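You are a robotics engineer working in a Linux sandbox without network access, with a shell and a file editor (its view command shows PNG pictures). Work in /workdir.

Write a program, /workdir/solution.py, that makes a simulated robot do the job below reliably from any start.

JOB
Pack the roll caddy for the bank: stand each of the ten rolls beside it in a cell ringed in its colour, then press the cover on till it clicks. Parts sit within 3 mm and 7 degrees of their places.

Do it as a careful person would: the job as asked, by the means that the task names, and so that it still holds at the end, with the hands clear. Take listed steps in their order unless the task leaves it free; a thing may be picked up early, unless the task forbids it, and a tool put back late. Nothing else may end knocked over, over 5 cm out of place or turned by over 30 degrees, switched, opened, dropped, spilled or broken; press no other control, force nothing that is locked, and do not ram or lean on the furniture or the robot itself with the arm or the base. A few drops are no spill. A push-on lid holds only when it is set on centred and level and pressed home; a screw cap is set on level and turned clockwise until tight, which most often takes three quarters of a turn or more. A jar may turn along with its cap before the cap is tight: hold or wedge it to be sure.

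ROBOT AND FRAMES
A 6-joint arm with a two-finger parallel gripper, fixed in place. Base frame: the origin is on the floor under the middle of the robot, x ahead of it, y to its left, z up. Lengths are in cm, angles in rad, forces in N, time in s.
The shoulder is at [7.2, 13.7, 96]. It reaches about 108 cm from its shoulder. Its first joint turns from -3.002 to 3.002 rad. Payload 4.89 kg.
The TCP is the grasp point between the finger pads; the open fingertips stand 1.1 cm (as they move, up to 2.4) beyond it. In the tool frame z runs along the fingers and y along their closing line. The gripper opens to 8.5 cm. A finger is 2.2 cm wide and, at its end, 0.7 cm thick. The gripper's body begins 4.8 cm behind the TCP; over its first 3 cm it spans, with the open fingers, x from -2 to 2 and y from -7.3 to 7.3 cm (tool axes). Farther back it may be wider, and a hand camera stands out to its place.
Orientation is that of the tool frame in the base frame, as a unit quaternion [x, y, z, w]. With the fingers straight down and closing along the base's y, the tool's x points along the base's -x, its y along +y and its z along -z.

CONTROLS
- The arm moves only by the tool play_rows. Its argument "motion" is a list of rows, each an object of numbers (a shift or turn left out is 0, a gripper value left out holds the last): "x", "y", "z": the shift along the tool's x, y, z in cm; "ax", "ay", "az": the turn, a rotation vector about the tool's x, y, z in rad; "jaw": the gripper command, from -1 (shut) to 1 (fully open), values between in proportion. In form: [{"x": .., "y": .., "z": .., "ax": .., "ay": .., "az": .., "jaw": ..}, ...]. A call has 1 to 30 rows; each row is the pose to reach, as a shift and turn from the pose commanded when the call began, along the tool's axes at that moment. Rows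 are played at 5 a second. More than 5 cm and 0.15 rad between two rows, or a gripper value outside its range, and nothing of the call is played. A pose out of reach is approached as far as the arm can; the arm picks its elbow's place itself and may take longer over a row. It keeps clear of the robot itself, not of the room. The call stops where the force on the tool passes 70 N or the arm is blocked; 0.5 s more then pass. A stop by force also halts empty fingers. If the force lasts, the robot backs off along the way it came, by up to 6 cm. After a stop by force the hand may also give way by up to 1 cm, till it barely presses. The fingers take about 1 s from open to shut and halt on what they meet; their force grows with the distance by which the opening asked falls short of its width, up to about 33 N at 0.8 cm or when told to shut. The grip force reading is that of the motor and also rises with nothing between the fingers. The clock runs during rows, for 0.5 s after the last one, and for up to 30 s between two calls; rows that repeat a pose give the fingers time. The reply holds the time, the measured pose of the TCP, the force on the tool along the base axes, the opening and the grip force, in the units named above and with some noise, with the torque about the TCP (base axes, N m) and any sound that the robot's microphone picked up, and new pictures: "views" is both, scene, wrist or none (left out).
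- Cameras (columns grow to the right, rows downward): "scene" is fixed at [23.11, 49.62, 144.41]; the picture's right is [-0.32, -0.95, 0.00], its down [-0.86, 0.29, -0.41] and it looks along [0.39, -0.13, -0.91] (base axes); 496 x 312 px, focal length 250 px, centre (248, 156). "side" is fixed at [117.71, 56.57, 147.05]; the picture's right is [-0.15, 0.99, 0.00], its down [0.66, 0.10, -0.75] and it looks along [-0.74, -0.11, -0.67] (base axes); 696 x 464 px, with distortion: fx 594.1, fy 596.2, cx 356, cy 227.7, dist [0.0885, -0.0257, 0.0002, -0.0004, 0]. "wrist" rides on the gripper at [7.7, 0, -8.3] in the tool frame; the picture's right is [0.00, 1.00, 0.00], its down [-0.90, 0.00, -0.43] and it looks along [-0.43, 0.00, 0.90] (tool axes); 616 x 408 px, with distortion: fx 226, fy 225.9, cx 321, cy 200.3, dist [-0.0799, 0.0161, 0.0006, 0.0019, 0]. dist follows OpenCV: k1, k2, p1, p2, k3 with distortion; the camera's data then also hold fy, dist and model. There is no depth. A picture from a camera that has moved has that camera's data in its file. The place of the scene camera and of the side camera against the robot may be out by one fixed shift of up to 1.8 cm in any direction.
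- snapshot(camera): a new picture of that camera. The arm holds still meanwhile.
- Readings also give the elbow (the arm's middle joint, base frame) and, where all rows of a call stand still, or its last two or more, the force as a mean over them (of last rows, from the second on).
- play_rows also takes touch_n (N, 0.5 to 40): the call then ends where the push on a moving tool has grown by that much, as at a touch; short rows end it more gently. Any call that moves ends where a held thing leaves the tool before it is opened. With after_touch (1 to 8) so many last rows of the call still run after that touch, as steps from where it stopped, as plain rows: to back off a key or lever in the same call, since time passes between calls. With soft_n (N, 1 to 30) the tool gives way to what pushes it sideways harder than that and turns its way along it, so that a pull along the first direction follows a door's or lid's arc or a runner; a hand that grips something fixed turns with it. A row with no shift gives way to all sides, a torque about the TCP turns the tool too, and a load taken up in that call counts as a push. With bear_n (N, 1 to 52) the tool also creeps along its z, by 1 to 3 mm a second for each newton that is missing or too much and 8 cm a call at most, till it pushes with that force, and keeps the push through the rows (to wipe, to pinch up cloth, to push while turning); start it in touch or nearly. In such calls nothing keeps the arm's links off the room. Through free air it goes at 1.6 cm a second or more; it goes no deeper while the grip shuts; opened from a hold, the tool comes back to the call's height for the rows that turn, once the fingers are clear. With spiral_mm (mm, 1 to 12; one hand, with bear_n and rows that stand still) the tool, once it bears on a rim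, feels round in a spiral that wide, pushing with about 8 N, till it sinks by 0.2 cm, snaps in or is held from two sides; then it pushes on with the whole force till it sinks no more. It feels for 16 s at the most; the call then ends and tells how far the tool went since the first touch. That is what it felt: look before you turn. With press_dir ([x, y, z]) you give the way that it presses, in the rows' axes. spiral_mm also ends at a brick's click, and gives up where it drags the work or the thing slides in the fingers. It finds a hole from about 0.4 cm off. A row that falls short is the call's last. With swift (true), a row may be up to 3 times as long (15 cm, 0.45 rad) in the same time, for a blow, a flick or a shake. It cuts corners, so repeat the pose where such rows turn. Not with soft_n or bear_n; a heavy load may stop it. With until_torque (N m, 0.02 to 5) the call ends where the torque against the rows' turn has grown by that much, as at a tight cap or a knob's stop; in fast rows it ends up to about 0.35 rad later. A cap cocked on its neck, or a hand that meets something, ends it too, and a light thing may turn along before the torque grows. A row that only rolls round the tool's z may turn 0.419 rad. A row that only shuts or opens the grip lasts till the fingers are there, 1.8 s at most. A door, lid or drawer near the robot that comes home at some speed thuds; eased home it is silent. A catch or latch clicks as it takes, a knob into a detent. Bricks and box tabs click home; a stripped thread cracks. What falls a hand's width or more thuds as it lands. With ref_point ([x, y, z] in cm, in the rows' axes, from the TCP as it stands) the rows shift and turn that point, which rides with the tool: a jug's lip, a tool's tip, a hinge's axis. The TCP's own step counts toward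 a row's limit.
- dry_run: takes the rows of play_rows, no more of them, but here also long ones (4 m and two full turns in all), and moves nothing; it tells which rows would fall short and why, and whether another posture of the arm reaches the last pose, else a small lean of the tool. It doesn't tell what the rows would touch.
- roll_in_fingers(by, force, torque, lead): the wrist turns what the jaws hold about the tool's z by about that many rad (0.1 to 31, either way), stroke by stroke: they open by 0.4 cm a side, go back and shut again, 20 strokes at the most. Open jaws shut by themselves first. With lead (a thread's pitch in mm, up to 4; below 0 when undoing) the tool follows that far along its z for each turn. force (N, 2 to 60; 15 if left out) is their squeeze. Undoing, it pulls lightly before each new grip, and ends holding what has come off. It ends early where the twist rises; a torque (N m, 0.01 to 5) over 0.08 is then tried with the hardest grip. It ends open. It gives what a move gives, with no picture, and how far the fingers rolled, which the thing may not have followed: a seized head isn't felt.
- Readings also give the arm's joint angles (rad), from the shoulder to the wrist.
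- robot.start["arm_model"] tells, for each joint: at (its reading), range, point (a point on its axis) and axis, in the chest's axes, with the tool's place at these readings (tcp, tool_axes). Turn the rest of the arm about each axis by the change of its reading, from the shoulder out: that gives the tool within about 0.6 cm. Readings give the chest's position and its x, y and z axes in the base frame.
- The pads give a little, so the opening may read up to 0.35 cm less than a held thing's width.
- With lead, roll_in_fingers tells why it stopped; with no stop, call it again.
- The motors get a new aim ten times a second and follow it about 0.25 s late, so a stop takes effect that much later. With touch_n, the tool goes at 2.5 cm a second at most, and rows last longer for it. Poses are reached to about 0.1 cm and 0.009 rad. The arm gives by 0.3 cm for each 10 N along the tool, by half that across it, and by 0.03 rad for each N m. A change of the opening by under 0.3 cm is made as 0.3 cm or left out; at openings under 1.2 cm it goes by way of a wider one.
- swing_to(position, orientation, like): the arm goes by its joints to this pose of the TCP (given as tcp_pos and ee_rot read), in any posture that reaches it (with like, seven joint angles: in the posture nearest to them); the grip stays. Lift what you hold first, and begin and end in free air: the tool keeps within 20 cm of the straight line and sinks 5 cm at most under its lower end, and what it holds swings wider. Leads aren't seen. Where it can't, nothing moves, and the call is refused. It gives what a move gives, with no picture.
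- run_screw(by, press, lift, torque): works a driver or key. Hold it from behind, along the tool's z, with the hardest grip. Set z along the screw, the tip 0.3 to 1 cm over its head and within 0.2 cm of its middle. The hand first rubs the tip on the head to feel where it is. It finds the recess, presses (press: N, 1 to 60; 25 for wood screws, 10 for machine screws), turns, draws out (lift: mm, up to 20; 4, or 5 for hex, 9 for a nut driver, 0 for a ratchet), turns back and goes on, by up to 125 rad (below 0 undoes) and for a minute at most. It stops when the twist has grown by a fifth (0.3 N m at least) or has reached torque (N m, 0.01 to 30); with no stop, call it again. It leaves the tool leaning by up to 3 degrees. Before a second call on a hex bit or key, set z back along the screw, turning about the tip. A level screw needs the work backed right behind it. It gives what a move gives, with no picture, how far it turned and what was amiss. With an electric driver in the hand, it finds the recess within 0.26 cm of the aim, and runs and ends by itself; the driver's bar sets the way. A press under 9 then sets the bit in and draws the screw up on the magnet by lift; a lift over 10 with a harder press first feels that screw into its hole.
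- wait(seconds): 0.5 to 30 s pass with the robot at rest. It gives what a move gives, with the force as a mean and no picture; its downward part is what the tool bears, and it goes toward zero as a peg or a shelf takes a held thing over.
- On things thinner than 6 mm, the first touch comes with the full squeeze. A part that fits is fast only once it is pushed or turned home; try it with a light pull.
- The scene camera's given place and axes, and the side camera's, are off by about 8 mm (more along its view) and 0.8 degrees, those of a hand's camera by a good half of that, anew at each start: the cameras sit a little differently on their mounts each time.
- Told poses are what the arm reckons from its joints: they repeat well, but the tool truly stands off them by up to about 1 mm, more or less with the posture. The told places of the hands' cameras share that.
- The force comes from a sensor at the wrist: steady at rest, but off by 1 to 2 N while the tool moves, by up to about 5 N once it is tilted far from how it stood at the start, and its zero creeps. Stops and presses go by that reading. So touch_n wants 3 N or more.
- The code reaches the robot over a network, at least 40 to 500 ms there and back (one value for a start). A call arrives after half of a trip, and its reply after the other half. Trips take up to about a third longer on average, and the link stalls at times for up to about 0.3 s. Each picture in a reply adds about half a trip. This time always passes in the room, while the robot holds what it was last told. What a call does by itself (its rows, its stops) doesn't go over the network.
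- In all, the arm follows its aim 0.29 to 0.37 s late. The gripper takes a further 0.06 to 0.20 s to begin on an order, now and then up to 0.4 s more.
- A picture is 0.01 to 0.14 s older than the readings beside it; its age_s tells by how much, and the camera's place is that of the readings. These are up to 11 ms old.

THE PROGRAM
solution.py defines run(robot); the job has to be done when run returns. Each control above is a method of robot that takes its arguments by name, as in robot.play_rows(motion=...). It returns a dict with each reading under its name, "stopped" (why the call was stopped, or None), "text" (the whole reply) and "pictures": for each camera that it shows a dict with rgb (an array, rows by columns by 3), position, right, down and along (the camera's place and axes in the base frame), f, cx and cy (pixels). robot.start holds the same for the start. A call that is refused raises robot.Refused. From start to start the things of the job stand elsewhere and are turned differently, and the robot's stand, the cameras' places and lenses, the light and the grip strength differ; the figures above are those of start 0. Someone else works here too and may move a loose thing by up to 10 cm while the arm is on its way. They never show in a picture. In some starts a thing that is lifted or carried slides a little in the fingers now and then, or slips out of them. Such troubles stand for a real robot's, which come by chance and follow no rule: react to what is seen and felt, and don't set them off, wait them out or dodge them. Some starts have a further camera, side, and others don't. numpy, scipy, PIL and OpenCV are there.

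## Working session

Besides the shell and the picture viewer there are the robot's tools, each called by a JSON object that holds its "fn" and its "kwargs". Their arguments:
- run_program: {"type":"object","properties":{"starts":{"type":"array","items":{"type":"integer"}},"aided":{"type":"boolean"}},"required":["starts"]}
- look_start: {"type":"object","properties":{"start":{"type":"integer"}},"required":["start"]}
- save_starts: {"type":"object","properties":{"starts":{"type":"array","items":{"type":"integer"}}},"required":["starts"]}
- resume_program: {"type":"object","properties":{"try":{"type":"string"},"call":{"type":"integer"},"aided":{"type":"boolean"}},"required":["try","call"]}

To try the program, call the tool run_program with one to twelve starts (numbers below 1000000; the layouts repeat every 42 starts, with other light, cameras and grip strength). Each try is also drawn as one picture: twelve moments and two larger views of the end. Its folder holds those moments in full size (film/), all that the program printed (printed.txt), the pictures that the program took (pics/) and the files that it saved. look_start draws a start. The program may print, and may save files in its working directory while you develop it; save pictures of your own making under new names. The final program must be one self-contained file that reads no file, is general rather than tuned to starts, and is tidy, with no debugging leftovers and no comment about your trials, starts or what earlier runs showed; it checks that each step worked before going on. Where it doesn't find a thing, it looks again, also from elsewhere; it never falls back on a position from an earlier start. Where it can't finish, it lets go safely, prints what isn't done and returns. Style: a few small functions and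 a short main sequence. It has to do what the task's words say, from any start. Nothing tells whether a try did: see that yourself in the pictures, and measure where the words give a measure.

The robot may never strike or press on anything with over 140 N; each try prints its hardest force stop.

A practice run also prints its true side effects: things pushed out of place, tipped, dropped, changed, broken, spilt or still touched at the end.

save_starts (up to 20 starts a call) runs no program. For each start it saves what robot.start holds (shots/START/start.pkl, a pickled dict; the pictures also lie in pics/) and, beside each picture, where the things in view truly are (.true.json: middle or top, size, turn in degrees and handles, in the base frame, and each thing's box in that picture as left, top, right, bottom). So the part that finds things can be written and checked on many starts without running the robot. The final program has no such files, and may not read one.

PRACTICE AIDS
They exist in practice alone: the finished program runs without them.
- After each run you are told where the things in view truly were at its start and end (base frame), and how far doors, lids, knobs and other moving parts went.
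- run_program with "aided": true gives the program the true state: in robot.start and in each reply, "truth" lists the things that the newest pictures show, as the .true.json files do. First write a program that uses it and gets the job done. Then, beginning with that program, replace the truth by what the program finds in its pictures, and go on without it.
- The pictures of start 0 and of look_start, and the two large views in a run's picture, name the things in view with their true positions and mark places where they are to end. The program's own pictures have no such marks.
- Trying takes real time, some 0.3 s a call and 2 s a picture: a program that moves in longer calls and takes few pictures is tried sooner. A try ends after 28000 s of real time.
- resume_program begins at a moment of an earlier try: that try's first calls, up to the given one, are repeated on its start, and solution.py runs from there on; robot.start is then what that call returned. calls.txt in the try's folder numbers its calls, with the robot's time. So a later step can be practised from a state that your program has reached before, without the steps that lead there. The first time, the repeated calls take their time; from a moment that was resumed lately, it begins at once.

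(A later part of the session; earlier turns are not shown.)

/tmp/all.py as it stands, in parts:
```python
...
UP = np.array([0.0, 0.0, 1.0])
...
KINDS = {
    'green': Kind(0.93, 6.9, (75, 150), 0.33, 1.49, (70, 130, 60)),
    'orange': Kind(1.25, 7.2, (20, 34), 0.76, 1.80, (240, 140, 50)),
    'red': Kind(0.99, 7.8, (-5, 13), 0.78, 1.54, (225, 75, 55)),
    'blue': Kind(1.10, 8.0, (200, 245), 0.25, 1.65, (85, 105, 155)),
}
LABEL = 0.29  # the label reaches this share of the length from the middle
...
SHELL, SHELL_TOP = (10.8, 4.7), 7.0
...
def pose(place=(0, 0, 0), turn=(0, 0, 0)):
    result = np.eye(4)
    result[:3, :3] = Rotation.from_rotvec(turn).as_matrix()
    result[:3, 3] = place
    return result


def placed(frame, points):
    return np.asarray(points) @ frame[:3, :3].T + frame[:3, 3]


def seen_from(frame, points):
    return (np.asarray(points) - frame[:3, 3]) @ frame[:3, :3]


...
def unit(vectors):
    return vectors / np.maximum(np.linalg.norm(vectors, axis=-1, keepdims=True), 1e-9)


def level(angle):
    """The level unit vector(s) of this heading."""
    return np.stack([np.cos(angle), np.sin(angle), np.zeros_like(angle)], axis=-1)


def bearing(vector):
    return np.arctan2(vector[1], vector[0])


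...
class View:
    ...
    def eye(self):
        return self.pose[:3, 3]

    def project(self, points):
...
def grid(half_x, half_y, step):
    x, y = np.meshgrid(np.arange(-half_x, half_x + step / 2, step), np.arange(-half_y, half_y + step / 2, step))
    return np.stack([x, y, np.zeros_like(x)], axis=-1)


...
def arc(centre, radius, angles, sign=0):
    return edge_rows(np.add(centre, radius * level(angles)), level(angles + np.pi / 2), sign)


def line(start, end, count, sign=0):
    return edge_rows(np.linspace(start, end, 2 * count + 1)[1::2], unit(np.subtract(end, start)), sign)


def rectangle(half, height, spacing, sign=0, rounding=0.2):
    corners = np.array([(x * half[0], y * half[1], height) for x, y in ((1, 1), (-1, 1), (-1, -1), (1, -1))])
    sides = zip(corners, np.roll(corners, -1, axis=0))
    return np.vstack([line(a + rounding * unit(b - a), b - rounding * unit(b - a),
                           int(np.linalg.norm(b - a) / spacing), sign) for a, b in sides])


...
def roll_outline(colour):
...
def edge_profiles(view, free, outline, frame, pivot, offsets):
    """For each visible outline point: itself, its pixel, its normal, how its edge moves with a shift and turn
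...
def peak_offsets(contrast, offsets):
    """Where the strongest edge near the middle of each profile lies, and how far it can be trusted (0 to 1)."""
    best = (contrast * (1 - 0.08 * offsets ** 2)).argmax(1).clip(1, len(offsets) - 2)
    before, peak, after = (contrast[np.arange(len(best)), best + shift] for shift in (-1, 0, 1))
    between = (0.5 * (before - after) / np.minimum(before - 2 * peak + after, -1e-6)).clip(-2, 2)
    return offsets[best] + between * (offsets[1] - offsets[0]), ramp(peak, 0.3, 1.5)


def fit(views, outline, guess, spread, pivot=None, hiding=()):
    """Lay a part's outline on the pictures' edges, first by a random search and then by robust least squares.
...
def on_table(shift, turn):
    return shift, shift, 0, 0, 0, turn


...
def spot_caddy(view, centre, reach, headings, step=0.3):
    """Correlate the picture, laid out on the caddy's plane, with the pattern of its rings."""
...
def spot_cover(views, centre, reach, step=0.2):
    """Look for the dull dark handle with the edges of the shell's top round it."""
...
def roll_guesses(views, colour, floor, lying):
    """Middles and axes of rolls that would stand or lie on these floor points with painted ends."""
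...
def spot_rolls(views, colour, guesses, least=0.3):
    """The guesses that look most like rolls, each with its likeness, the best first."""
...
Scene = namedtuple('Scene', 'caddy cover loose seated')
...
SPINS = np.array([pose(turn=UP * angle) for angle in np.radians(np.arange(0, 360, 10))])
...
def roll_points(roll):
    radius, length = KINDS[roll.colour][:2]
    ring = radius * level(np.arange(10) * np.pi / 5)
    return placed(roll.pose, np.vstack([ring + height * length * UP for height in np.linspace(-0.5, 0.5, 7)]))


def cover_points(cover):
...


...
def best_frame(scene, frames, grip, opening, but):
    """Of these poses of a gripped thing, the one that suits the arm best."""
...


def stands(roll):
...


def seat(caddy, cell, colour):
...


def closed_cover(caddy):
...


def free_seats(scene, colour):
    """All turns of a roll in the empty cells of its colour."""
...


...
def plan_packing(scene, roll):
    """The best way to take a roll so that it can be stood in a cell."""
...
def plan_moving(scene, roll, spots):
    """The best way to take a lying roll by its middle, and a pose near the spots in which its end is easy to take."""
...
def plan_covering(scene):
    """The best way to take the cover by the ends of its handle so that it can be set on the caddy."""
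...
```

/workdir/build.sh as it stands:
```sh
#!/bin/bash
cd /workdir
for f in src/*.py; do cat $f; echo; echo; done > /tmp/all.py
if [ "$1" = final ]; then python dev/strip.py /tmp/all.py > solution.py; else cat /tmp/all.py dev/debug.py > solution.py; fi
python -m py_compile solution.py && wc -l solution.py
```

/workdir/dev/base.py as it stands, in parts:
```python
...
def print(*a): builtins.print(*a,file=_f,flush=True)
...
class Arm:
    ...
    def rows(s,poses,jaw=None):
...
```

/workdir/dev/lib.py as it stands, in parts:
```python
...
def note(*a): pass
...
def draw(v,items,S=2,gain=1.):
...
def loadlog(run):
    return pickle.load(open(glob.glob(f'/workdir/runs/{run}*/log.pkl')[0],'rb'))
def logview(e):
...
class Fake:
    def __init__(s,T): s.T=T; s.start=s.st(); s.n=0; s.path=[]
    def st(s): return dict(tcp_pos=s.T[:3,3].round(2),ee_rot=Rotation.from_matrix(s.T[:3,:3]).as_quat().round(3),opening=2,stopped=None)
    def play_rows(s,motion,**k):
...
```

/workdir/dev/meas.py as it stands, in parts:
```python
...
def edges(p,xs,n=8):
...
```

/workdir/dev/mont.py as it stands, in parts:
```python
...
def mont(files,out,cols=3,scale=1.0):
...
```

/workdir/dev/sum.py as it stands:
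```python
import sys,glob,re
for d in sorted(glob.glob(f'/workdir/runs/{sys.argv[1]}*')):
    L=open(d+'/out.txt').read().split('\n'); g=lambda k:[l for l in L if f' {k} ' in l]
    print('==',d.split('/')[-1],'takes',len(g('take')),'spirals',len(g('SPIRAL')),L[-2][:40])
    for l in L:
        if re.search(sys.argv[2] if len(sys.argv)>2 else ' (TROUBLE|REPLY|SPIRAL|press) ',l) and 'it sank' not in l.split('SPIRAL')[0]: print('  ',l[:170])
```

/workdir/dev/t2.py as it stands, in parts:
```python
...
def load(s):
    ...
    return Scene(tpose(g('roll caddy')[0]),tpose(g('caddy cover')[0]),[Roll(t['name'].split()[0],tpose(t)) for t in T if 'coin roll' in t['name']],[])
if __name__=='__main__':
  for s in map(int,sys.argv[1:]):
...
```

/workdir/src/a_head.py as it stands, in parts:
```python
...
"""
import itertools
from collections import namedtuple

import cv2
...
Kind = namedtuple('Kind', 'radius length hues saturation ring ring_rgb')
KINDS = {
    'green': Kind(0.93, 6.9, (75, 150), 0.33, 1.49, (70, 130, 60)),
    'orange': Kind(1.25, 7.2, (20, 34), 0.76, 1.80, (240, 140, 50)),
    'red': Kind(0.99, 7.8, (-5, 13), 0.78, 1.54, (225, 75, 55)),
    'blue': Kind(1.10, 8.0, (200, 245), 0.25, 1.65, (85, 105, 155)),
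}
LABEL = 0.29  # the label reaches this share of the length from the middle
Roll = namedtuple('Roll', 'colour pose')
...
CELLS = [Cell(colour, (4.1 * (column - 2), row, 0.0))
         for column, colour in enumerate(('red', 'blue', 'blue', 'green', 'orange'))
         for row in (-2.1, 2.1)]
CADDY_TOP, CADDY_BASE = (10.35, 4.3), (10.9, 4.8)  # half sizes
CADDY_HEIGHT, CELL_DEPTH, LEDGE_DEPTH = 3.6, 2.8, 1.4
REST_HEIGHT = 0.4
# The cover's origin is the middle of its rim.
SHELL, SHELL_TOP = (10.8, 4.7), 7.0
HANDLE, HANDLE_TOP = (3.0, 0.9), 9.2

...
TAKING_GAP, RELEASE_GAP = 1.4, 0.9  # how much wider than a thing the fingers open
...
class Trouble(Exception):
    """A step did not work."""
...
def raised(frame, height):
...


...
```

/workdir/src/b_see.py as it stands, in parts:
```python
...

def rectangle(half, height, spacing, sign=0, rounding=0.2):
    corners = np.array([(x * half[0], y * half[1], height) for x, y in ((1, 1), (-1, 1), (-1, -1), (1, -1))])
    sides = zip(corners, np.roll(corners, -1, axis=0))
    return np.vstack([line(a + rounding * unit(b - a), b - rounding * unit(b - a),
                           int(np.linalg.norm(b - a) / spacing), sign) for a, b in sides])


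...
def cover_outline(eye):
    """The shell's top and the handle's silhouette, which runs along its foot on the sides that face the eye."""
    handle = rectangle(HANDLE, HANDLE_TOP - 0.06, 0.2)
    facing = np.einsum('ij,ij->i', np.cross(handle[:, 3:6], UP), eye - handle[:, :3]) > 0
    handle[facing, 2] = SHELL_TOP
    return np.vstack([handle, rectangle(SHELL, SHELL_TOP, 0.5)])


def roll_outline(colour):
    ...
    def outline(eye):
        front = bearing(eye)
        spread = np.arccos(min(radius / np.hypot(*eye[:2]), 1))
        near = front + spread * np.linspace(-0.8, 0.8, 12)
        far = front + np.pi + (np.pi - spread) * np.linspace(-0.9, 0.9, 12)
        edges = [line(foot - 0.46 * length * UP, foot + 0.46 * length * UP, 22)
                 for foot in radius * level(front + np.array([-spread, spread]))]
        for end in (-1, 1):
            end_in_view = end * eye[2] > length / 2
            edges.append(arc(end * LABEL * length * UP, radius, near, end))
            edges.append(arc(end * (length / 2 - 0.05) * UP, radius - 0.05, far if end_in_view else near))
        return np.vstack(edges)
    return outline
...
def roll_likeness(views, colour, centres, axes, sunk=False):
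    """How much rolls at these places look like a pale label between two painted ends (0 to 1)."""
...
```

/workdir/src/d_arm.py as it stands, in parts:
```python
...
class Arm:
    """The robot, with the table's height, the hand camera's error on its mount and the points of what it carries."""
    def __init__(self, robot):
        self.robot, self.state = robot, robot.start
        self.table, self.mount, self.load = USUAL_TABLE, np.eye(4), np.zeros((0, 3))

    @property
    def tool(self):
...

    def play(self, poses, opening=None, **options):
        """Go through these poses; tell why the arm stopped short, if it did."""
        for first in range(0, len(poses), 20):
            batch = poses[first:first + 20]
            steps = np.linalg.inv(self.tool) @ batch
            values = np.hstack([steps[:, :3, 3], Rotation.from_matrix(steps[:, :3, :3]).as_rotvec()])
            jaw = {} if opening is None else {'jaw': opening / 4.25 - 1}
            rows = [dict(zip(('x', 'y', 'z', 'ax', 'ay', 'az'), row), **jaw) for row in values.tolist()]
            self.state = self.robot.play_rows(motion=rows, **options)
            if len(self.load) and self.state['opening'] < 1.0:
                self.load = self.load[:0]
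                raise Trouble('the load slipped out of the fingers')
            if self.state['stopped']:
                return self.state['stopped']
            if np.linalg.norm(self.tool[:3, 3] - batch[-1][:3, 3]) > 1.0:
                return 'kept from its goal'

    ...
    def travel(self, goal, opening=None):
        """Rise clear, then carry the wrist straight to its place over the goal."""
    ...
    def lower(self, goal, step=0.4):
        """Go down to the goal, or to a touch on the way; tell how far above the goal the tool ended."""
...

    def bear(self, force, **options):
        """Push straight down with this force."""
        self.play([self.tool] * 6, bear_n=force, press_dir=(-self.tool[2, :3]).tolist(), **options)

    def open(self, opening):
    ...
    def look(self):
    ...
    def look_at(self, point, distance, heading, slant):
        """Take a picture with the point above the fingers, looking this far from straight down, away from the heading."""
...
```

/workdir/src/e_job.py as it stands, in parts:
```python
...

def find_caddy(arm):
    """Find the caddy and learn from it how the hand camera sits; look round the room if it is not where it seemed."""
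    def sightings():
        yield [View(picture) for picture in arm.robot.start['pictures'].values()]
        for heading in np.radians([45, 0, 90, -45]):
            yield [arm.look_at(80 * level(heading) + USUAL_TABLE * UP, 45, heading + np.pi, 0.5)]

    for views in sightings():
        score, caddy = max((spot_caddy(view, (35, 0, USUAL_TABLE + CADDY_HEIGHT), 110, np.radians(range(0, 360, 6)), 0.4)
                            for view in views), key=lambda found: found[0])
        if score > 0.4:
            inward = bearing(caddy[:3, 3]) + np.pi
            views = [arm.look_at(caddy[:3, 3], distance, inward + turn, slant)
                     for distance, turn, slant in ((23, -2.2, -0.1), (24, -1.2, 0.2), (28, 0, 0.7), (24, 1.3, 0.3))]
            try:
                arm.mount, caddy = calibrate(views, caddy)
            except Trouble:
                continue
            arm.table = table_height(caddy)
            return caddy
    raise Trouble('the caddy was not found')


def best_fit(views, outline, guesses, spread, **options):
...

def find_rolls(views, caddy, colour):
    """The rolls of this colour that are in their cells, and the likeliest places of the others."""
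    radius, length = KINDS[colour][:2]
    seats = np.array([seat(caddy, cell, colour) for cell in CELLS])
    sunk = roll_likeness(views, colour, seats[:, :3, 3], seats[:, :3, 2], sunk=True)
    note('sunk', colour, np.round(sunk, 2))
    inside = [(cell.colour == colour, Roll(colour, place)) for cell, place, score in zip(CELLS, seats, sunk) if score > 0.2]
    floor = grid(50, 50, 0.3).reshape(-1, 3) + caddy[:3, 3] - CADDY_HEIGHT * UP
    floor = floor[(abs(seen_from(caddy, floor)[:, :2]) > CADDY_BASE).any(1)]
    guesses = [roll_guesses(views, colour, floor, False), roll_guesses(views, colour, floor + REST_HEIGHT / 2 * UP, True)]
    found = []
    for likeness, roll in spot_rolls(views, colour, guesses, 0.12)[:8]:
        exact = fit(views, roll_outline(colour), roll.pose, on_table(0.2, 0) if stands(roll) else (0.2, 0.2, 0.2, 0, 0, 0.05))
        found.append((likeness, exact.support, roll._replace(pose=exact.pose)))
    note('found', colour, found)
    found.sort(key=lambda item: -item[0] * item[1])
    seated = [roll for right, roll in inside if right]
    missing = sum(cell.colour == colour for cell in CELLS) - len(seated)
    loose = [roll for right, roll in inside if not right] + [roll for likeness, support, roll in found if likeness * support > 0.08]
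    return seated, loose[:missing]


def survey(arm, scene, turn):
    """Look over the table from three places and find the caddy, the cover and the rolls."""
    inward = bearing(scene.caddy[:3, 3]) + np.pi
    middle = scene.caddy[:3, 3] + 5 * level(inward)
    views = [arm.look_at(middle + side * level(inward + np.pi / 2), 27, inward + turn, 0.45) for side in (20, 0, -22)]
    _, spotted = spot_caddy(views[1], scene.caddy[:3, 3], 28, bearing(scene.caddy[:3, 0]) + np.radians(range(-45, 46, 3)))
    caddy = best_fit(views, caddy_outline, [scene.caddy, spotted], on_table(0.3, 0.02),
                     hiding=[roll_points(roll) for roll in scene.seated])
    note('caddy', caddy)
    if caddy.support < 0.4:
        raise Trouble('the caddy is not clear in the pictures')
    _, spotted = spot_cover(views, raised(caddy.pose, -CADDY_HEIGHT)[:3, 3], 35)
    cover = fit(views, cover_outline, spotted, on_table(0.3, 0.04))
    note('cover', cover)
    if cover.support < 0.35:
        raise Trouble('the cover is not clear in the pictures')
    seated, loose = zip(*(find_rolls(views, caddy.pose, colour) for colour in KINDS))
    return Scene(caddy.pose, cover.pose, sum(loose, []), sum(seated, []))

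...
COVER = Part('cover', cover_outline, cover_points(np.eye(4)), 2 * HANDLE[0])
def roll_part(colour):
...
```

View /tmp/m.png

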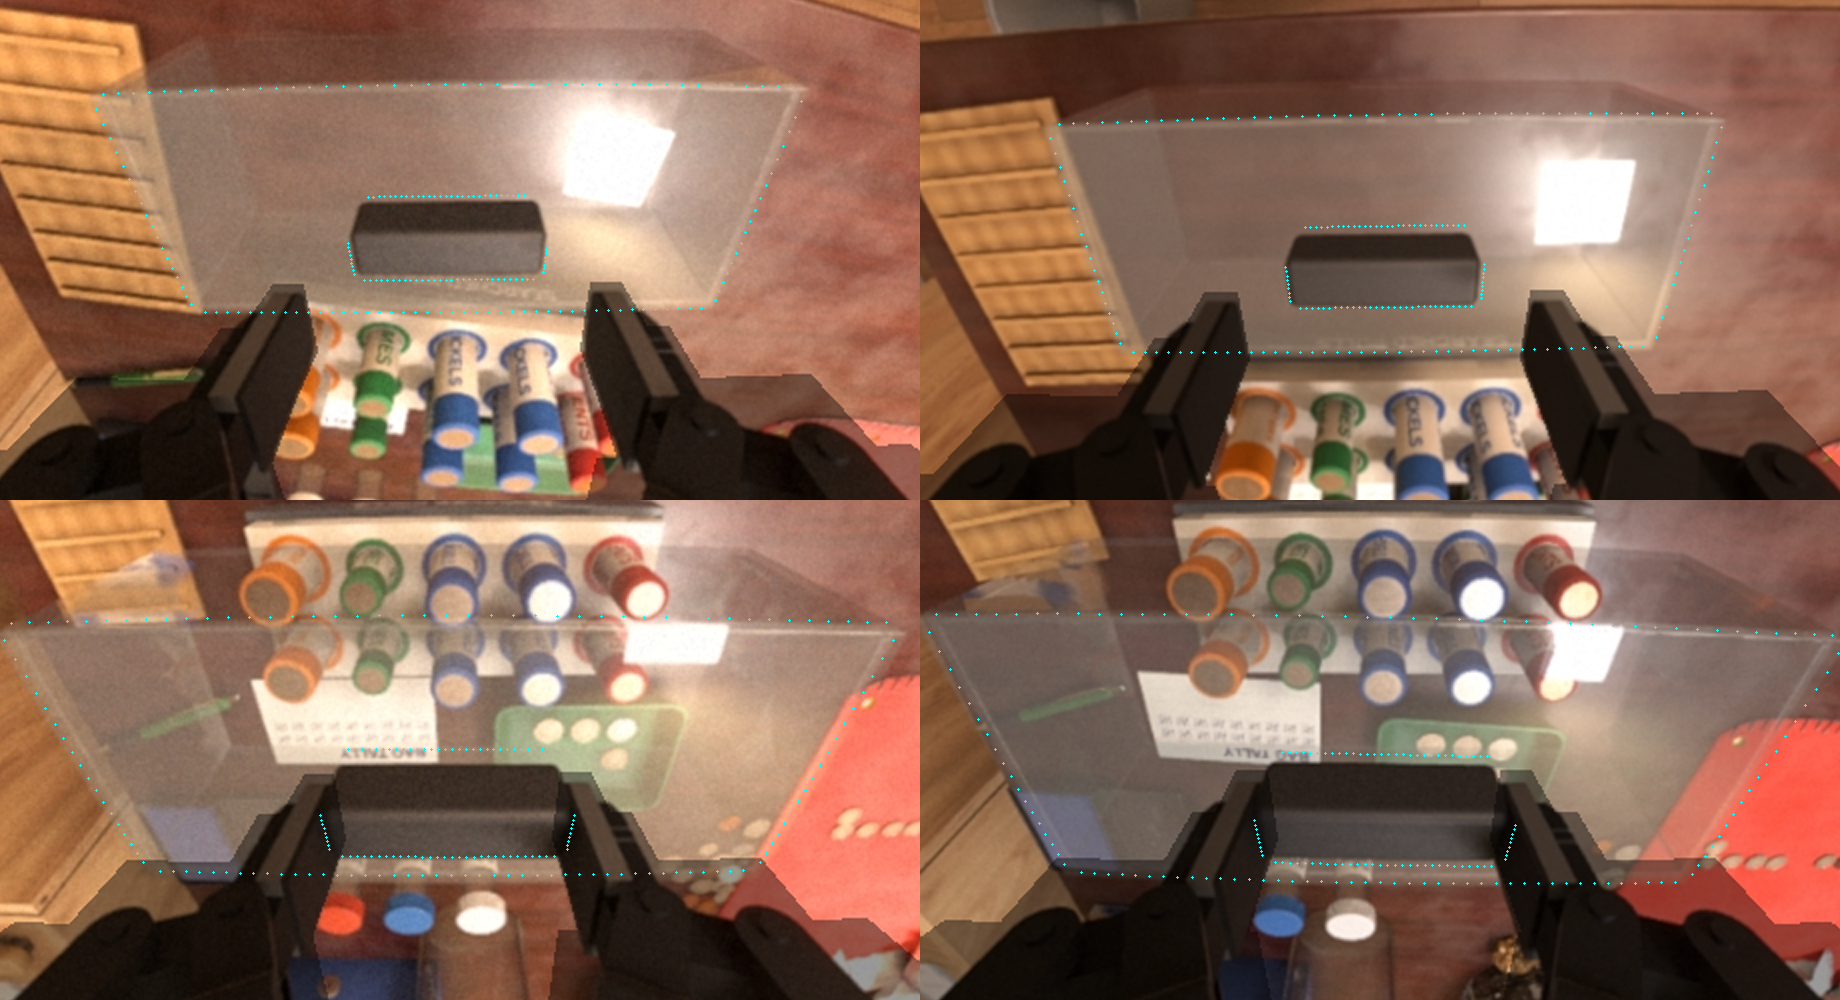

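```bash
cd /workdir; cat > /tmp/t.py <<'E'
import sys; sys.path.insert(0,'/workdir/dev')
from lib import *
L=loadlog('010_start3'); ims=[draw(logview(L[i]),[],1) for i in (57,58,59,0,1,3)]
mont(ims,'/tmp/m.png',3)
E
python /tmp/t.py
```

```text
(no output)
```

View /tmp/m.png

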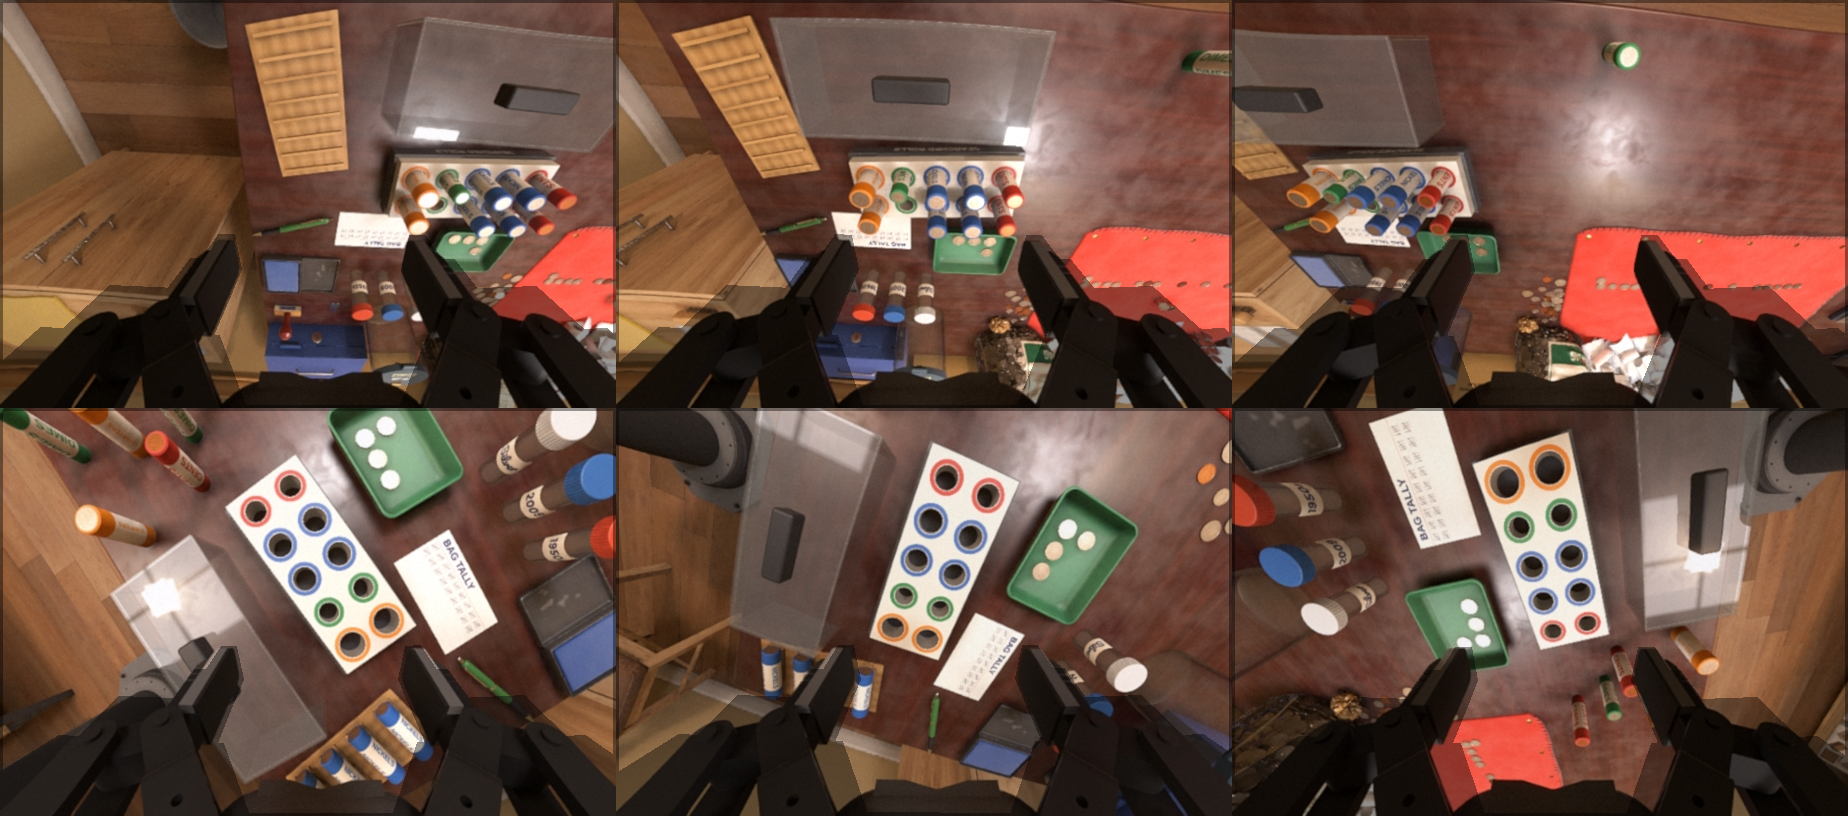

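```bash
cd /workdir; cat > dev/shape.py <<'E'
from lib import *
from scipy.sparse import lil_matrix
def rounded(edges,eye,radius):
    e=edges.copy(); e[:,:3]+=radius*unit(np.cross(e[:,3:6],eye-e[:,:3])); return e
def roll_o(colour,th):
    r,L=KINDS[colour][:2]; r+=th[0]; L+=th[1]; lab=LABEL+th[2]; f=.15+th[3]
    def outline(eye):
        front=bearing(eye); spread=np.arccos(min(r/np.hypot(*eye[:2]),1))
        near=front+spread*np.linspace(-.8,.8,12); far=front+np.pi+(np.pi-spread)*np.linspace(-.9,.9,12)
        E=[line(foot-.46*L*UP,foot+.46*L*UP,22) for foot in r*level(front+np.array([-spread,spread]))]
        for end in (-1,1):
            seen=end*eye[2]>KINDS[colour].length/2
            E.append(arc(end*lab*L*UP,r,near,end))
            E.append(rounded(arc(end*(L/2-f)*UP,r-f,far if seen else near),eye,f*(end if seen else -end)))
        return np.vstack(E)
    return outline
def cover_o(_,th):
    hx,hy,top,foot,f,sx,sy,sz=th+np.array([3,.9,9.2,7.0,.3,10.8,4.7,7.0])
    def outline(eye):
        h=rectangle((2.7,.6),0,.2,0,0); h[:,:3]=h[:,:3]*[(hx-f)/2.7,(hy-f)/.6,1]+(top-f)*UP
        facing=np.einsum('ij,ij->i',np.cross(h[:,3:6],UP),eye-rectangle((2.7,.6),9,.2,0,0)[:,:3])>0
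        h[facing,2]=foot+f
        s=rectangle(SHELL,0,.5); s[:,:3]=s[:,:3]*[sx/10.8,sy/4.7,1]+sz*UP
        return np.vstack([rounded(h,eye,f),s])
    return outline
def solve(S,mk,n,prior,it=4):
    th=np.zeros(n); X=np.zeros((len(S),6))
    for k in range(it):
        M=[]
        for (c,v,T,sp),x in zip(S,X):
            o=mk(c,th); P=T@pose(x[:3],x[3:])
            if k==0:
                P=fit([v],o,T,sp).pose; D=np.linalg.inv(T)@P; x[:]=np.r_[D[:3,3],Rotation.from_matrix(D[:3,:3]).as_rotvec()]
            allp=o(seen_from(P,v.eye))[:,:3]; offs=np.arange(-3,3.1,.25)
            pts,pix,nor,_,con=edge_profiles(v,v.free,o,P,P,offs); d,tr=peak_offsets(con,offs)
            idx=cdist(pts,allp).argmin(1); M.append((idx,pix+d[:,None]*nor,nor,tr))
        H=np.diag(1/np.array(prior)**2); g=-H@th; keep=[]; R=[]
        for (c,v,T,sp),x,(idx,pix,nor,tr) in zip(S,X,M):
            def f(z):
                P=T@pose(z[:3],z[3:6]); return ((v.project(placed(P,mk(c,z[6:])(seen_from(P,v.eye))[idx,:3]))-pix)*nor).sum(1)
            z=np.r_[x,th]; r=f(z); J=np.column_stack([(f(z+1e-4*e)-r)/1e-4 for e in np.eye(6+n)]); J[abs(J)>1e3]=0
            w=tr/(1+(r/.6)**2)*.5; A=J.T@(J*w[:,None]); b=-J.T@(w*r); pr=1/np.maximum(sp,1e-3)**2
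            if len(sp)==6 and abs(T[2,2])<.5: pr=1/np.array([.05,.05,.05,.01,.01,.01])**2
            A[:6,:6]+=np.diag(pr); b[:6]-=pr*x; Ai=np.linalg.inv(A[:6,:6])
            H+=A[6:,6:]-A[6:,:6]@Ai@A[:6,6:]; g+=b[6:]-A[6:,:6]@Ai@b[:6]; keep.append((Ai,A[:6,6:],b[:6])); R.append((tr*(abs(r)<.8)).mean())
        d=np.linalg.solve(H,g); th+=d
        for x,(Ai,B,b) in zip(X,keep): x+=Ai@(b-B@d)
        print(k,np.round(th,3),'support %.2f'%np.mean(R))
    print(' mean pose',np.round(X.mean(0),3),np.round(X.std(0),3))
    return th
if __name__=='__main__':
    R={c:[] for c in KINDS}; C=[]
    for d in sorted(glob.glob('/workdir/runs/010*')):
        L=pickle.load(open(d+'/log.pkl','rb'))
        for i,e in enumerate(L):
            for n in e['notes']:
                if n[0] in ('take','grip'):
                    c=n[1].split()[0]; v=logview(e); T=n[2][1] if n[0]=='take' else n[4]
                    sp=np.array([.1,.1,.04,.002,.002,.01]) if n[0]=='take' else np.array([.04,.04,.05,.004,.004,.004])
                    if c=='cover':
                        if n[0]=='take': T=n[3]
                        else: sp[1]=.15
                        if len(C)<40 and not('start6' in d and i>62): C.append((c,v,T,sp))
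                    else: R[c].append((c,v,T,sp))
                if n[0]=='cover' and i%20==14:
                    for j in (1,2): C.append(('cover',logview(L[i-j]),n[1][1],np.array([.08,.08,.04,.002,.002,.01])))
    for c in R: print(c,len(R[c])); solve(R[c],roll_o,4,[.1,.1,.02,.1],3)
    print(len(C)); solve(C,cover_o,8,[.1,.1,.1,.2,.2,.1,.1,.1],6)
E
cd dev; python shape.py
```

```text
green 24
0 [ 0.003  0.051 -0.005  0.092] support 0.75
1 [ 0.005  0.054 -0.006  0.117] support 0.77
2 [ 0.005  0.049 -0.006  0.125] support 0.78
 mean pose [-0.013  0.007  0.013  0.    -0.     0.   ] [0.011 0.02  0.02  0.001 0.001 0.   ]
orange 24
0 [ 0.012  0.026 -0.004  0.033] support 0.79
1 [ 0.018  0.03  -0.004  0.039] support 0.84
2 [ 0.021  0.03  -0.005  0.038] support 0.85
 mean pose [-0.025 -0.     0.013 -0.     0.    -0.   ] [0.018 0.018 0.021 0.001 0.    0.   ]
red 24
0 [ 0.008  0.03  -0.002  0.044] support 0.79
1 [ 0.012  0.032 -0.003  0.053] support 0.81
2 [ 0.014  0.031 -0.003  0.055] support 0.82
 mean pose [-0.011  0.006  0.002  0.     0.    -0.   ] [0.02  0.024 0.018 0.001 0.001 0.   ]
blue 54
0 [ 0.023 -0.033 -0.002  0.019] support 0.75
1 [ 0.036 -0.047 -0.003  0.029] support 0.82
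2 [ 0.042 -0.052 -0.003  0.035] support 0.84
 mean pose [-0.001 -0.003 -0.001 -0.    -0.    -0.   ] [0.014 0.02  0.026 0.001 0.001 0.   ]
14
0 [ 0.    -0.004 -0.011  0.105  0.024 -0.017  0.007  0.026] support 0.60
1 [ 0.001 -0.002 -0.015  0.128  0.031 -0.026  0.011  0.042] support 0.77
2 [-0.    -0.001 -0.016  0.143  0.029 -0.031  0.012  0.056] support 0.78
3 [-0.001 -0.    -0.019  0.157  0.019 -0.034  0.012  0.068] support 0.78
4 [-0.002 -0.    -0.018  0.166  0.015 -0.035  0.012  0.075] support 0.78
5 [-0.002  0.    -0.018  0.172  0.013 -0.034  0.012  0.08 ] support 0.79
 mean pose [-0.023  0.012  0.002 -0.001  0.    -0.001] [0.014 0.072 0.016 0.001 0.001 0.002]
```

```bash
cd /workdir; python - <<'E'
s=open('src/a_head.py').read()
s=s.replace("Kind(0.93,","Kind(0.935,").replace("Kind(1.25,","Kind(1.265,").replace("Kind(0.99,","Kind(1.0,").replace("Kind(1.10,","Kind(1.12,")
s=s.replace("LABEL = 0.29  # the label reaches this share of the length from the middle","LABEL = 0.286  # the label reaches this share of the length from the middle\nROLL_ROUNDING = 0.2")
s=s.replace("SHELL, SHELL_TOP = (10.8, 4.7), 7.0","SHELL, SHELL_TOP = (10.8, 4.7), 7.2").replace("HANDLE, HANDLE_TOP = (3.0, 0.9), 9.2","HANDLE, HANDLE_TOP, HANDLE_ROUNDING = (3.0, 0.9), 9.2, 0.3")
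open('src/a_head.py','w').write(s)
s=open('src/b_see.py').read()
s=s.replace('''def rectangle(half, height, spacing, sign=0, rounding=0.2):''','''def rectangle(half, height, spacing, sign=0):''')
s=s.replace('''    return np.vstack([line(a + rounding * unit(b - a), b - rounding * unit(b - a),
                           int(np.linalg.norm(b - a) / spacing), sign) for a, b in sides])
''','''    return np.vstack([line(a, b, round(np.linalg.norm(b - a) / spacing), sign) for a, b in sides])


def rounded(edges, eye, radius):
    """The silhouette of a rounding of this radius about these edges."""
    return np.hstack([edges[:, :3] + radius * unit(np.cross(edges[:, 3:6], eye - edges[:, :3])), edges[:, 3:]])
''')
s=s.replace('''    handle = rectangle(HANDLE, HANDLE_TOP - 0.06, 0.2)
''','''    handle = rectangle(np.subtract(HANDLE, HANDLE_ROUNDING), HANDLE_TOP - HANDLE_ROUNDING, 0.15)
''').replace('''    handle[facing, 2] = SHELL_TOP
    return np.vstack([handle, rectangle(SHELL, SHELL_TOP, 0.5)])''','''    handle[facing, 2] = SHELL_TOP + HANDLE_ROUNDING
    return np.vstack([rounded(handle, eye, HANDLE_ROUNDING), rectangle(SHELL, SHELL_TOP - 0.1, 0.6)])''')
s=s.replace('''            edges.append(arc(end * (length / 2 - 0.05) * UP, radius - 0.05, far if end_in_view else near))
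''','''            rim = arc(end * (length / 2 - ROLL_ROUNDING) * UP, radius - ROLL_ROUNDING, far if end_in_view else near)
            edges.append(rounded(rim, eye, ROLL_ROUNDING * (end if end_in_view else -end)))
''')
open('src/b_see.py','w').write(s)
E
cat > dev/t3.py <<'E'
from lib import *
rng=np.random.default_rng(1); rows={}
def est(view,part,tool,held):
    pads=tool@pose((0,0,1.6))
    steady=fit([view],part.outline,held,(0.04,0.04,0.04,0.004,0.004,0.004),pads)
    swung=[pads@pose(turn=(0,a,0))@np.linalg.inv(pads)@held for a in np.arange(-0.6,0.61,0.1)]
    F=[fit([view],part.outline,g,(0.4,0.04,0.4,0.004,0.05,0.004),pads) for g in swung]
    if part is not COVER:
        c=part.name.split()[0]; P=np.array([f.pose for f in F]); lk=roll_likeness([view],c,P[:,:3,3],P[:,:3,2])
        F=[f for f,l in zip(F,lk) if l>.2] or [steady]
    return steady,max(F,key=lambda f:f.support)
for d in sorted(glob.glob(f'/workdir/runs/{sys.argv[1]}*')):
    for i,e in enumerate(pickle.load(open(d+'/log.pkl','rb'))):
        for n in e['notes']:
            if n[0]=='grip':
                v=logview(e); part=COVER if n[1]=='cover' else roll_part(n[1].split()[0]); T=n[4]; pads=v.tool@pose((0,0,1.6))
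                bot=(0,0,0) if part is COVER else (0,0,-3.7)
                err=lambda P:[*(v.tool[:3,:3].T@np.r_[(placed(P,bot)-placed(T,bot))[:2],0])[:1]/np.hypot(*v.tool[:2,0]),(placed(P,bot)-placed(T,bot))[2],Rotation.from_matrix(pads[:3,:3].T@P[:3,:3]@T[:3,:3].T@pads[:3,:3]).as_rotvec()[1]]
                a,b=est(v,part,v.tool,T)
                G=pads@pose((rng.normal()*.3,0,rng.normal()*.4),(0,rng.normal()*.15,0))@np.linalg.inv(pads)@T
                c,dd=est(v,part,v.tool,G)
                rows.setdefault(n[1],[]).append([a.support,b.support-a.support,*err(b.pose),c.support,dd.support,*err(dd.pose)])
for k,r in rows.items():
    r=np.array(r); print(k,len(r)); print(np.round([r.min(0),np.median(r,0),r.max(0)],2))
E
cd dev; time python t3.py 010
```

```text
green roll 12
[[ 0.7  -0.01 -0.09 -0.01 -0.03  0.22  0.73 -0.16 -0.32 -0.04]
 [ 0.77  0.04  0.01  0.08 -0.01  0.39  0.79 -0.    0.08 -0.01]
 [ 0.9   0.1   0.13  0.34  0.    0.53  0.99  0.16  0.28  0.01]]
orange roll 12
[[ 0.71  0.02 -0.06 -0.07 -0.02  0.19  0.79 -0.05  0.05 -0.02]
 [ 0.83  0.07  0.02  0.15 -0.01  0.57  0.93  0.02  0.16 -0.01]
 [ 0.92  0.19  0.14  0.23  0.01  0.82  1.    0.15  0.26  0.  ]]
red roll 12
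[[ 0.72 -0.02 -0.01  0.   -0.02  0.25  0.83 -0.03 -0.03 -0.02]
 [ 0.83  0.05  0.07  0.12 -0.01  0.37  0.85  0.05  0.11 -0.  ]
 [ 0.9   0.1   0.14  0.25  0.01  0.65  0.93  0.13  0.26  0.01]]
blue roll 24
[[ 0.58  0.01 -0.12 -0.13 -0.05  0.24  0.41 -0.15 -0.13 -0.05]
 [ 0.8   0.05  0.01  0.01 -0.02  0.38  0.85  0.03  0.02 -0.02]
 [ 0.91  0.14  0.19  0.22  0.01  0.59  0.92  1.48  0.23  0.39]]
cover 5
[[ 0.68  0.01 -0.16 -0.03 -0.01  0.22  0.74 -0.16 -0.04 -0.01]
 [ 0.74  0.05  0.07  0.   -0.01  0.46  0.83 -0.01  0.   -0.01]
 [ 0.85  0.14  0.19  0.03 -0.    0.73  0.89  0.18  0.03 -0.01]]
real	0m34.360s
user	1m7.490s
sys	0m0.406s
```

```bash
cd /workdir; python - <<'E'
s=open('src/d_arm.py').read()
s=s.replace("""np.eye(4), np.zeros((0, 3))
""","""np.eye(4), np.zeros((0, 3))
        self.clicked = False
""")
s=s.replace("""            if len(self.load) and self.state['opening'] < 1.0:""","""            self.clicked |= bool(re.search(r'heard:.*(snap|click)', self.state['text']))
            if len(self.load) and self.state['opening'] < 1.0:""")
s=s.replace("""        self.play([self.tool] * 6, bear_n=force, press_dir=(-self.tool[2, :3]).tolist(), **options)""",
"""        self.play([self.tool] * 6, bear_n=force, press_dir=(-self.tool[2, :3]).tolist(), **options)""")
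open('src/d_arm.py','w').write(s)
s=open('src/a_head.py').read()
s=s.replace("import itertools\n","import itertools\nimport re\n")
open('src/a_head.py','w').write(s)
s=open('src/e_job.py').read()
a=s.index('def find_rolls')
s=s[:a]+'''def find_rolls(views, caddy, colour):
    """The rolls of this colour that are in their cells, and the likeliest places of the others."""
    seats = np.array([seat(caddy, cell, colour) for cell in CELLS])
    sunk = roll_likeness(views, colour, seats[:, :3, 3], seats[:, :3, 2], sunk=True)
    note('sunk', colour, np.round(sunk, 2))
    seated = [Roll(colour, place) for cell, place, score in zip(CELLS, seats, sunk) if score > 0.2 and cell.colour == colour]
    strays = [Roll(colour, place) for cell, place, score in zip(CELLS, seats, sunk) if score > 0.35 and cell.colour != colour]
    missing = sum(cell.colour == colour for cell in CELLS) - len(seated)
    floor = grid(55, 55, 0.3).reshape(-1, 3) + caddy[:3, 3] - CADDY_HEIGHT * UP
    floor = floor[(abs(seen_from(caddy, floor)[:, :2]) > CADDY_BASE).any(1)]
    found = []
    if missing:
        guesses = [roll_guesses(views, colour, floor, False), roll_guesses(views, colour, floor + REST_HEIGHT / 2 * UP, True)]
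        for likeness, roll in spot_rolls(views, colour, guesses, 0.12)[:8]:
            exact = fit(views, roll_outline(colour), roll.pose, on_table(0.2, 0) if stands(roll) else (0.2, 0.2, 0.2, 0, 0, 0.05))
            found.append((likeness, exact.support, roll._replace(pose=exact.pose)))
    note('found', colour, found)
    found.sort(key=lambda item: -item[0] * item[1])
    return seated, (strays + [roll for likeness, support, roll in found if support > 0.5])[:missing]


def survey(arm, scene, turn, slant):
    """Look over the table from three places and find the caddy, the cover and the rolls."""
    inward = bearing(scene.caddy[:3, 3]) + np.pi
    middle = scene.caddy[:3, 3] + 6 * level(inward)
    views = [arm.look_at(middle + side * level(inward + np.pi / 2), 32, inward + turn, slant) for side in (16, -6, -26)]
    _, spotted = spot_caddy(views[1], scene.caddy[:3, 3], 28, bearing(scene.caddy[:3, 0]) + np.radians(range(-45, 46, 3)))
    caddy = best_fit(views, caddy_outline, [scene.caddy, spotted], on_table(0.3, 0.02),
                     hiding=[roll_points(roll) for roll in scene.seated])
    note('caddy', caddy)
    if caddy.support < 0.45:
        raise Trouble('the caddy is not clear in the pictures')
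    _, spotted = spot_cover(views, raised(caddy.pose, -CADDY_HEIGHT)[:3, 3], 38)
    cover = fit(views, cover_outline, spotted, on_table(0.3, 0.04))
    note('cover', cover)
    if cover.support < 0.35:
        raise Trouble('the cover is not clear in the pictures')
    seated, loose = zip(*(find_rolls(views, caddy.pose, colour) for colour in KINDS))
    return Scene(caddy.pose, cover.pose, sum(loose, []), sum(seated, []))


def full_survey(arm, scene, first):
    """Survey the table, and again from elsewhere while a roll is not accounted for."""
    scenes = []
    for turn, slant in SURVEYS[first:] + SURVEYS[:first]:
        scenes.append(survey(arm, scene, turn, slant))
        if len(scenes[-1].loose + scenes[-1].seated) == len(CELLS):
            break
        note('INCOMPLETE', len(scenes[-1].loose), len(scenes[-1].seated))
    return max(scenes, key=lambda scene: len(scene.loose + scene.seated))


# ---------------------------------------------------------------- handling

# What the hand needs to know of a roll or the cover.
Part = namedtuple('Part', 'name outline points width')
COVER = Part('cover', cover_outline, cover_points(np.eye(4)), 2 * HANDLE[0])


def roll_part(colour):
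    return Part(colour + ' roll', roll_outline(colour), roll_points(Roll(colour, np.eye(4))), 2 * KINDS[colour].radius)


def take(arm, part, plan, turn_doubt):
    """Check the part's place from close by and grip it; return the grip as it turned out."""
    arm.travel(plan.thing @ plan.grip, part.width + TAKING_GAP)
    found = fit([arm.look()], part.outline, plan.thing, on_table(0.2, turn_doubt))
    note('take', part.name, found, plan.thing)
    if found.support < 0.45:
        raise Trouble(f'the {part.name} is not where it was seen')
    goal = found.pose @ plan.grip
    arm.travel(goal)
    if arm.lower(goal) > 0.35:
        raise Trouble(f'the fingers met something over the {part.name}')
    arm.play([arm.tool], 0)
    note('gripped', arm.state['opening'], arm.state['grasp_force'], arm.state['contact_force'])
    if not -0.4 < arm.state['opening'] - part.width < 0.25:
        arm.open(max(arm.state['opening'], part.width) + RELEASE_GAP)
        raise Trouble(f'the fingers missed the {part.name}')
    grip = plan.grip @ pose(seen_from(goal, arm.tool[:3, 3]) * (1, 0, 1))
    arm.load = seen_from(grip, part.points)
    return grip


def check_grip(arm, view, part, grip):
    """The grip that the picture shows, which differs if the part has slid or swung between the pads."""
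    held, pads = arm.tool @ np.linalg.inv(grip), arm.tool @ pose((0, 0, 1.6))
    steady = fit([view], part.outline, held, (0.04, 0.04, 0.04, 0.004, 0.004, 0.004), pads)
    swung = [pads @ pose(turn=(0, angle, 0)) @ np.linalg.inv(pads) @ held for angle in np.linspace(-0.6, 0.6, 13)]
    fits = [fit([view], part.outline, guess, (0.4, 0.04, 0.4, 0.004, 0.05, 0.004), pads) for guess in swung]
    fits = [found for found in fits if np.hypot(*seen_from(found.pose, view.eye)[:2]) > 3 or part is COVER]
    slid = max(fits + [steady], key=lambda found: found.support)
    note('grip', part.name, steady, slid, held)
    if slid.support > steady.support + 0.2:
        note('SLID', np.round(seen_from(arm.tool, slid.pose[:3, 3]) - seen_from(arm.tool, held[:3, 3]), 2), float(np.arccos(min(1, slid.pose[:3, 2] @ held[:3, 2]))))
    grip = np.linalg.inv((slid if slid.support > steady.support + 0.2 else steady).pose) @ arm.tool
    arm.load = seen_from(grip, part.points)
    return grip


def line_up(arm, scene, part, grip, places, but):
    """Hover over the best of these places at the caddy; return the grip and the place as seen from there."""
    opening = part.width + RELEASE_GAP
    for _ in range(3):
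        put = best_frame(scene, places, grip, opening, but)
        if put.score == -np.inf:
            break
        arm.travel(put.thing @ grip)
        view = arm.look()
        grip = check_grip(arm, view, part, grip)
        if best_frame(scene, put.thing[None], grip, opening, but).score < put.score - 0.5:
            continue
        hiding = [roll_points(roll) for roll in scene.seated] + ([] if part is COVER else [placed(arm.tool, arm.load)])
        caddy = fit([view], caddy_outline, scene.caddy, (0.2, 0.2, 0.08, 0.002, 0.002, 0.01), hiding=hiding)
        note('lineup', caddy, scene.caddy)
        if caddy.support < 0.55:
            raise Trouble('the caddy is not where it was seen')
        seen = caddy.pose @ np.linalg.inv(scene.caddy) @ put.thing
        return grip, pose(seen[:3, 3], UP * bearing(seen[:3, 0]))
    raise Trouble(f'there is no room to set the {part.name} in place')


def slide_in(arm, goal, depth):
    """Lower the load by its last `depth` into place, feeling for the way in if it lands on the edge."""
    arm.travel(goal)
    gap = arm.lower(raised(goal, depth + 0.6)) + depth + 0.6
    for _ in range(2):
        if depth / 2 < gap < depth + 0.9:
            gap = arm.lower(raised(goal, -0.3), 0.2) - 0.3
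            note('lowered', np.round(arm.tool[:3, 3] - goal[:3, 3], 2), arm.state['contact_force'])
    if depth / 2 < gap < depth + 1.5:
        arm.bear(6, spiral_mm=4)
        note('SPIRAL', np.round(arm.tool[:3, 3] - goal[:3, 3], 2), arm.state['contact_force'], arm.state['stopped'])
    return arm.tool[2, 3] - goal[2, 3] < depth / 2


def set_down(arm, part, grip, place):
    arm.travel(place @ grip)
    arm.lower(raised(place @ grip, 0.6))
    arm.lower(raised(place @ grip, -1.0), 0.15)
    arm.open(part.width + RELEASE_GAP)


def pack_roll(arm, scene, roll, plan):
    part = roll_part(roll.colour)
    grip = take(arm, part, plan, 0 if stands(roll) else 0.03)
    try:
        for _ in range(3):
            grip, place = line_up(arm, scene, part, grip, free_seats(scene, roll.colour), roll)
            if slide_in(arm, place @ grip, CELL_DEPTH):
                return arm.open(part.width + RELEASE_GAP)
        raise Trouble(f'the {part.name} does not go into its cell')
    finally:
        if len(arm.load):
            set_down(arm, part, grip, plan.thing)


def handle_next_roll(arm, scene, spots):
    """Pack one roll, the standing and short ones first; if none can be stood up from where it lies, move one."""
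    rolls = sorted(scene.loose, key=lambda roll: (not stands(roll), KINDS[roll.colour].length))
    for roll in rolls:
        plan = plan_packing(scene, roll)
        if plan.score > -np.inf:
            return pack_roll(arm, scene, roll, plan)
    for roll in itertools.filterfalse(stands, rolls):
        plan, rest = plan_moving(scene, roll, spots)
        if plan.score > -np.inf:
            part = roll_part(roll.colour)
            return set_down(arm, part, take(arm, part, plan, 0.03), rest)
    raise Trouble('no roll was found that the hand can take')


def fit_cover(arm, scene):
    plan = plan_covering(scene)
    if plan.score == -np.inf:
        raise Trouble('the hand cannot get at the cover')
    grip = take(arm, COVER, plan, 0.02)
    arm.clicked = False
    try:
        for _ in range(4):
            grip, place = line_up(arm, scene, COVER, grip, closed_cover(scene.caddy) @ SPINS[::18], scene.cover)
            if slide_in(arm, place @ grip, LEDGE_DEPTH):
                for force in (27, 35, 43):
                    arm.bear(force)
                    note('press', force, np.round(arm.tool[:3, 3] - (place @ grip)[:3, 3], 2), arm.state['contact_force'], arm.clicked)
                    if arm.clicked:
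                        break
                arm.bear(2)
                note('eased', np.round(arm.tool[:3, 3] - (place @ grip)[:3, 3], 2), arm.state['contact_force'])
                if arm.clicked:
                    return arm.open(COVER.width + TAKING_GAP)
        raise Trouble('the cover does not click on')
    finally:
        if len(arm.load):
            set_down(arm, COVER, grip, plan.thing)


def run(robot):
    arm = Arm(robot)
    scene, spots, failures = Scene(find_caddy(arm), None, [], []), [], 0
    while failures < 6:
        try:
            scene = full_survey(arm, scene, failures % 3)
            spots = spots or [roll.pose[:3, 3] for roll in scene.loose if stands(roll)]
            if len(scene.seated) < len(CELLS):
                handle_next_roll(arm, scene, spots)
            else:
                fit_cover(arm, scene)
                break
        except Trouble as trouble:
            print(trouble)
            note('TROUBLE', trouble)
            failures += 1
    arm.travel(raised(arm.tool, 10))
'''
s=s.replace("def find_caddy(arm):","SURVEYS = [(0, 0.6), (-0.9, 0.35), (0.9, 0.35)]\n\n\ndef find_caddy(arm):")
open('src/e_job.py','w').write(s)
s=open('dev/sum.py').read()
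s=s.replace("(TROUBLE|REPLY|SPIRAL|press)","(TROUBLE|REPLY|SPIRAL|SLID|INCOMPLETE)").replace("and 'it sank' not in l.split('SPIRAL')[0]","and 'it sank' not in l.split('SPIRAL')[0] and 'None (heard: snap)' not in l").replace("l[:170]","l.split('stopped in row 6: it sank')[0][:200]").replace("L[-2][:40])","'snap' if g('snap)') else 'NO SNAP',L[-2][:40])")
open('dev/sum.py','w').write(s)
E
sed -i "s/opening=2,stopped=None/opening=2,stopped=None,text=''/" dev/lib.py; ./build.sh
```

```text
1035 solution.py
```

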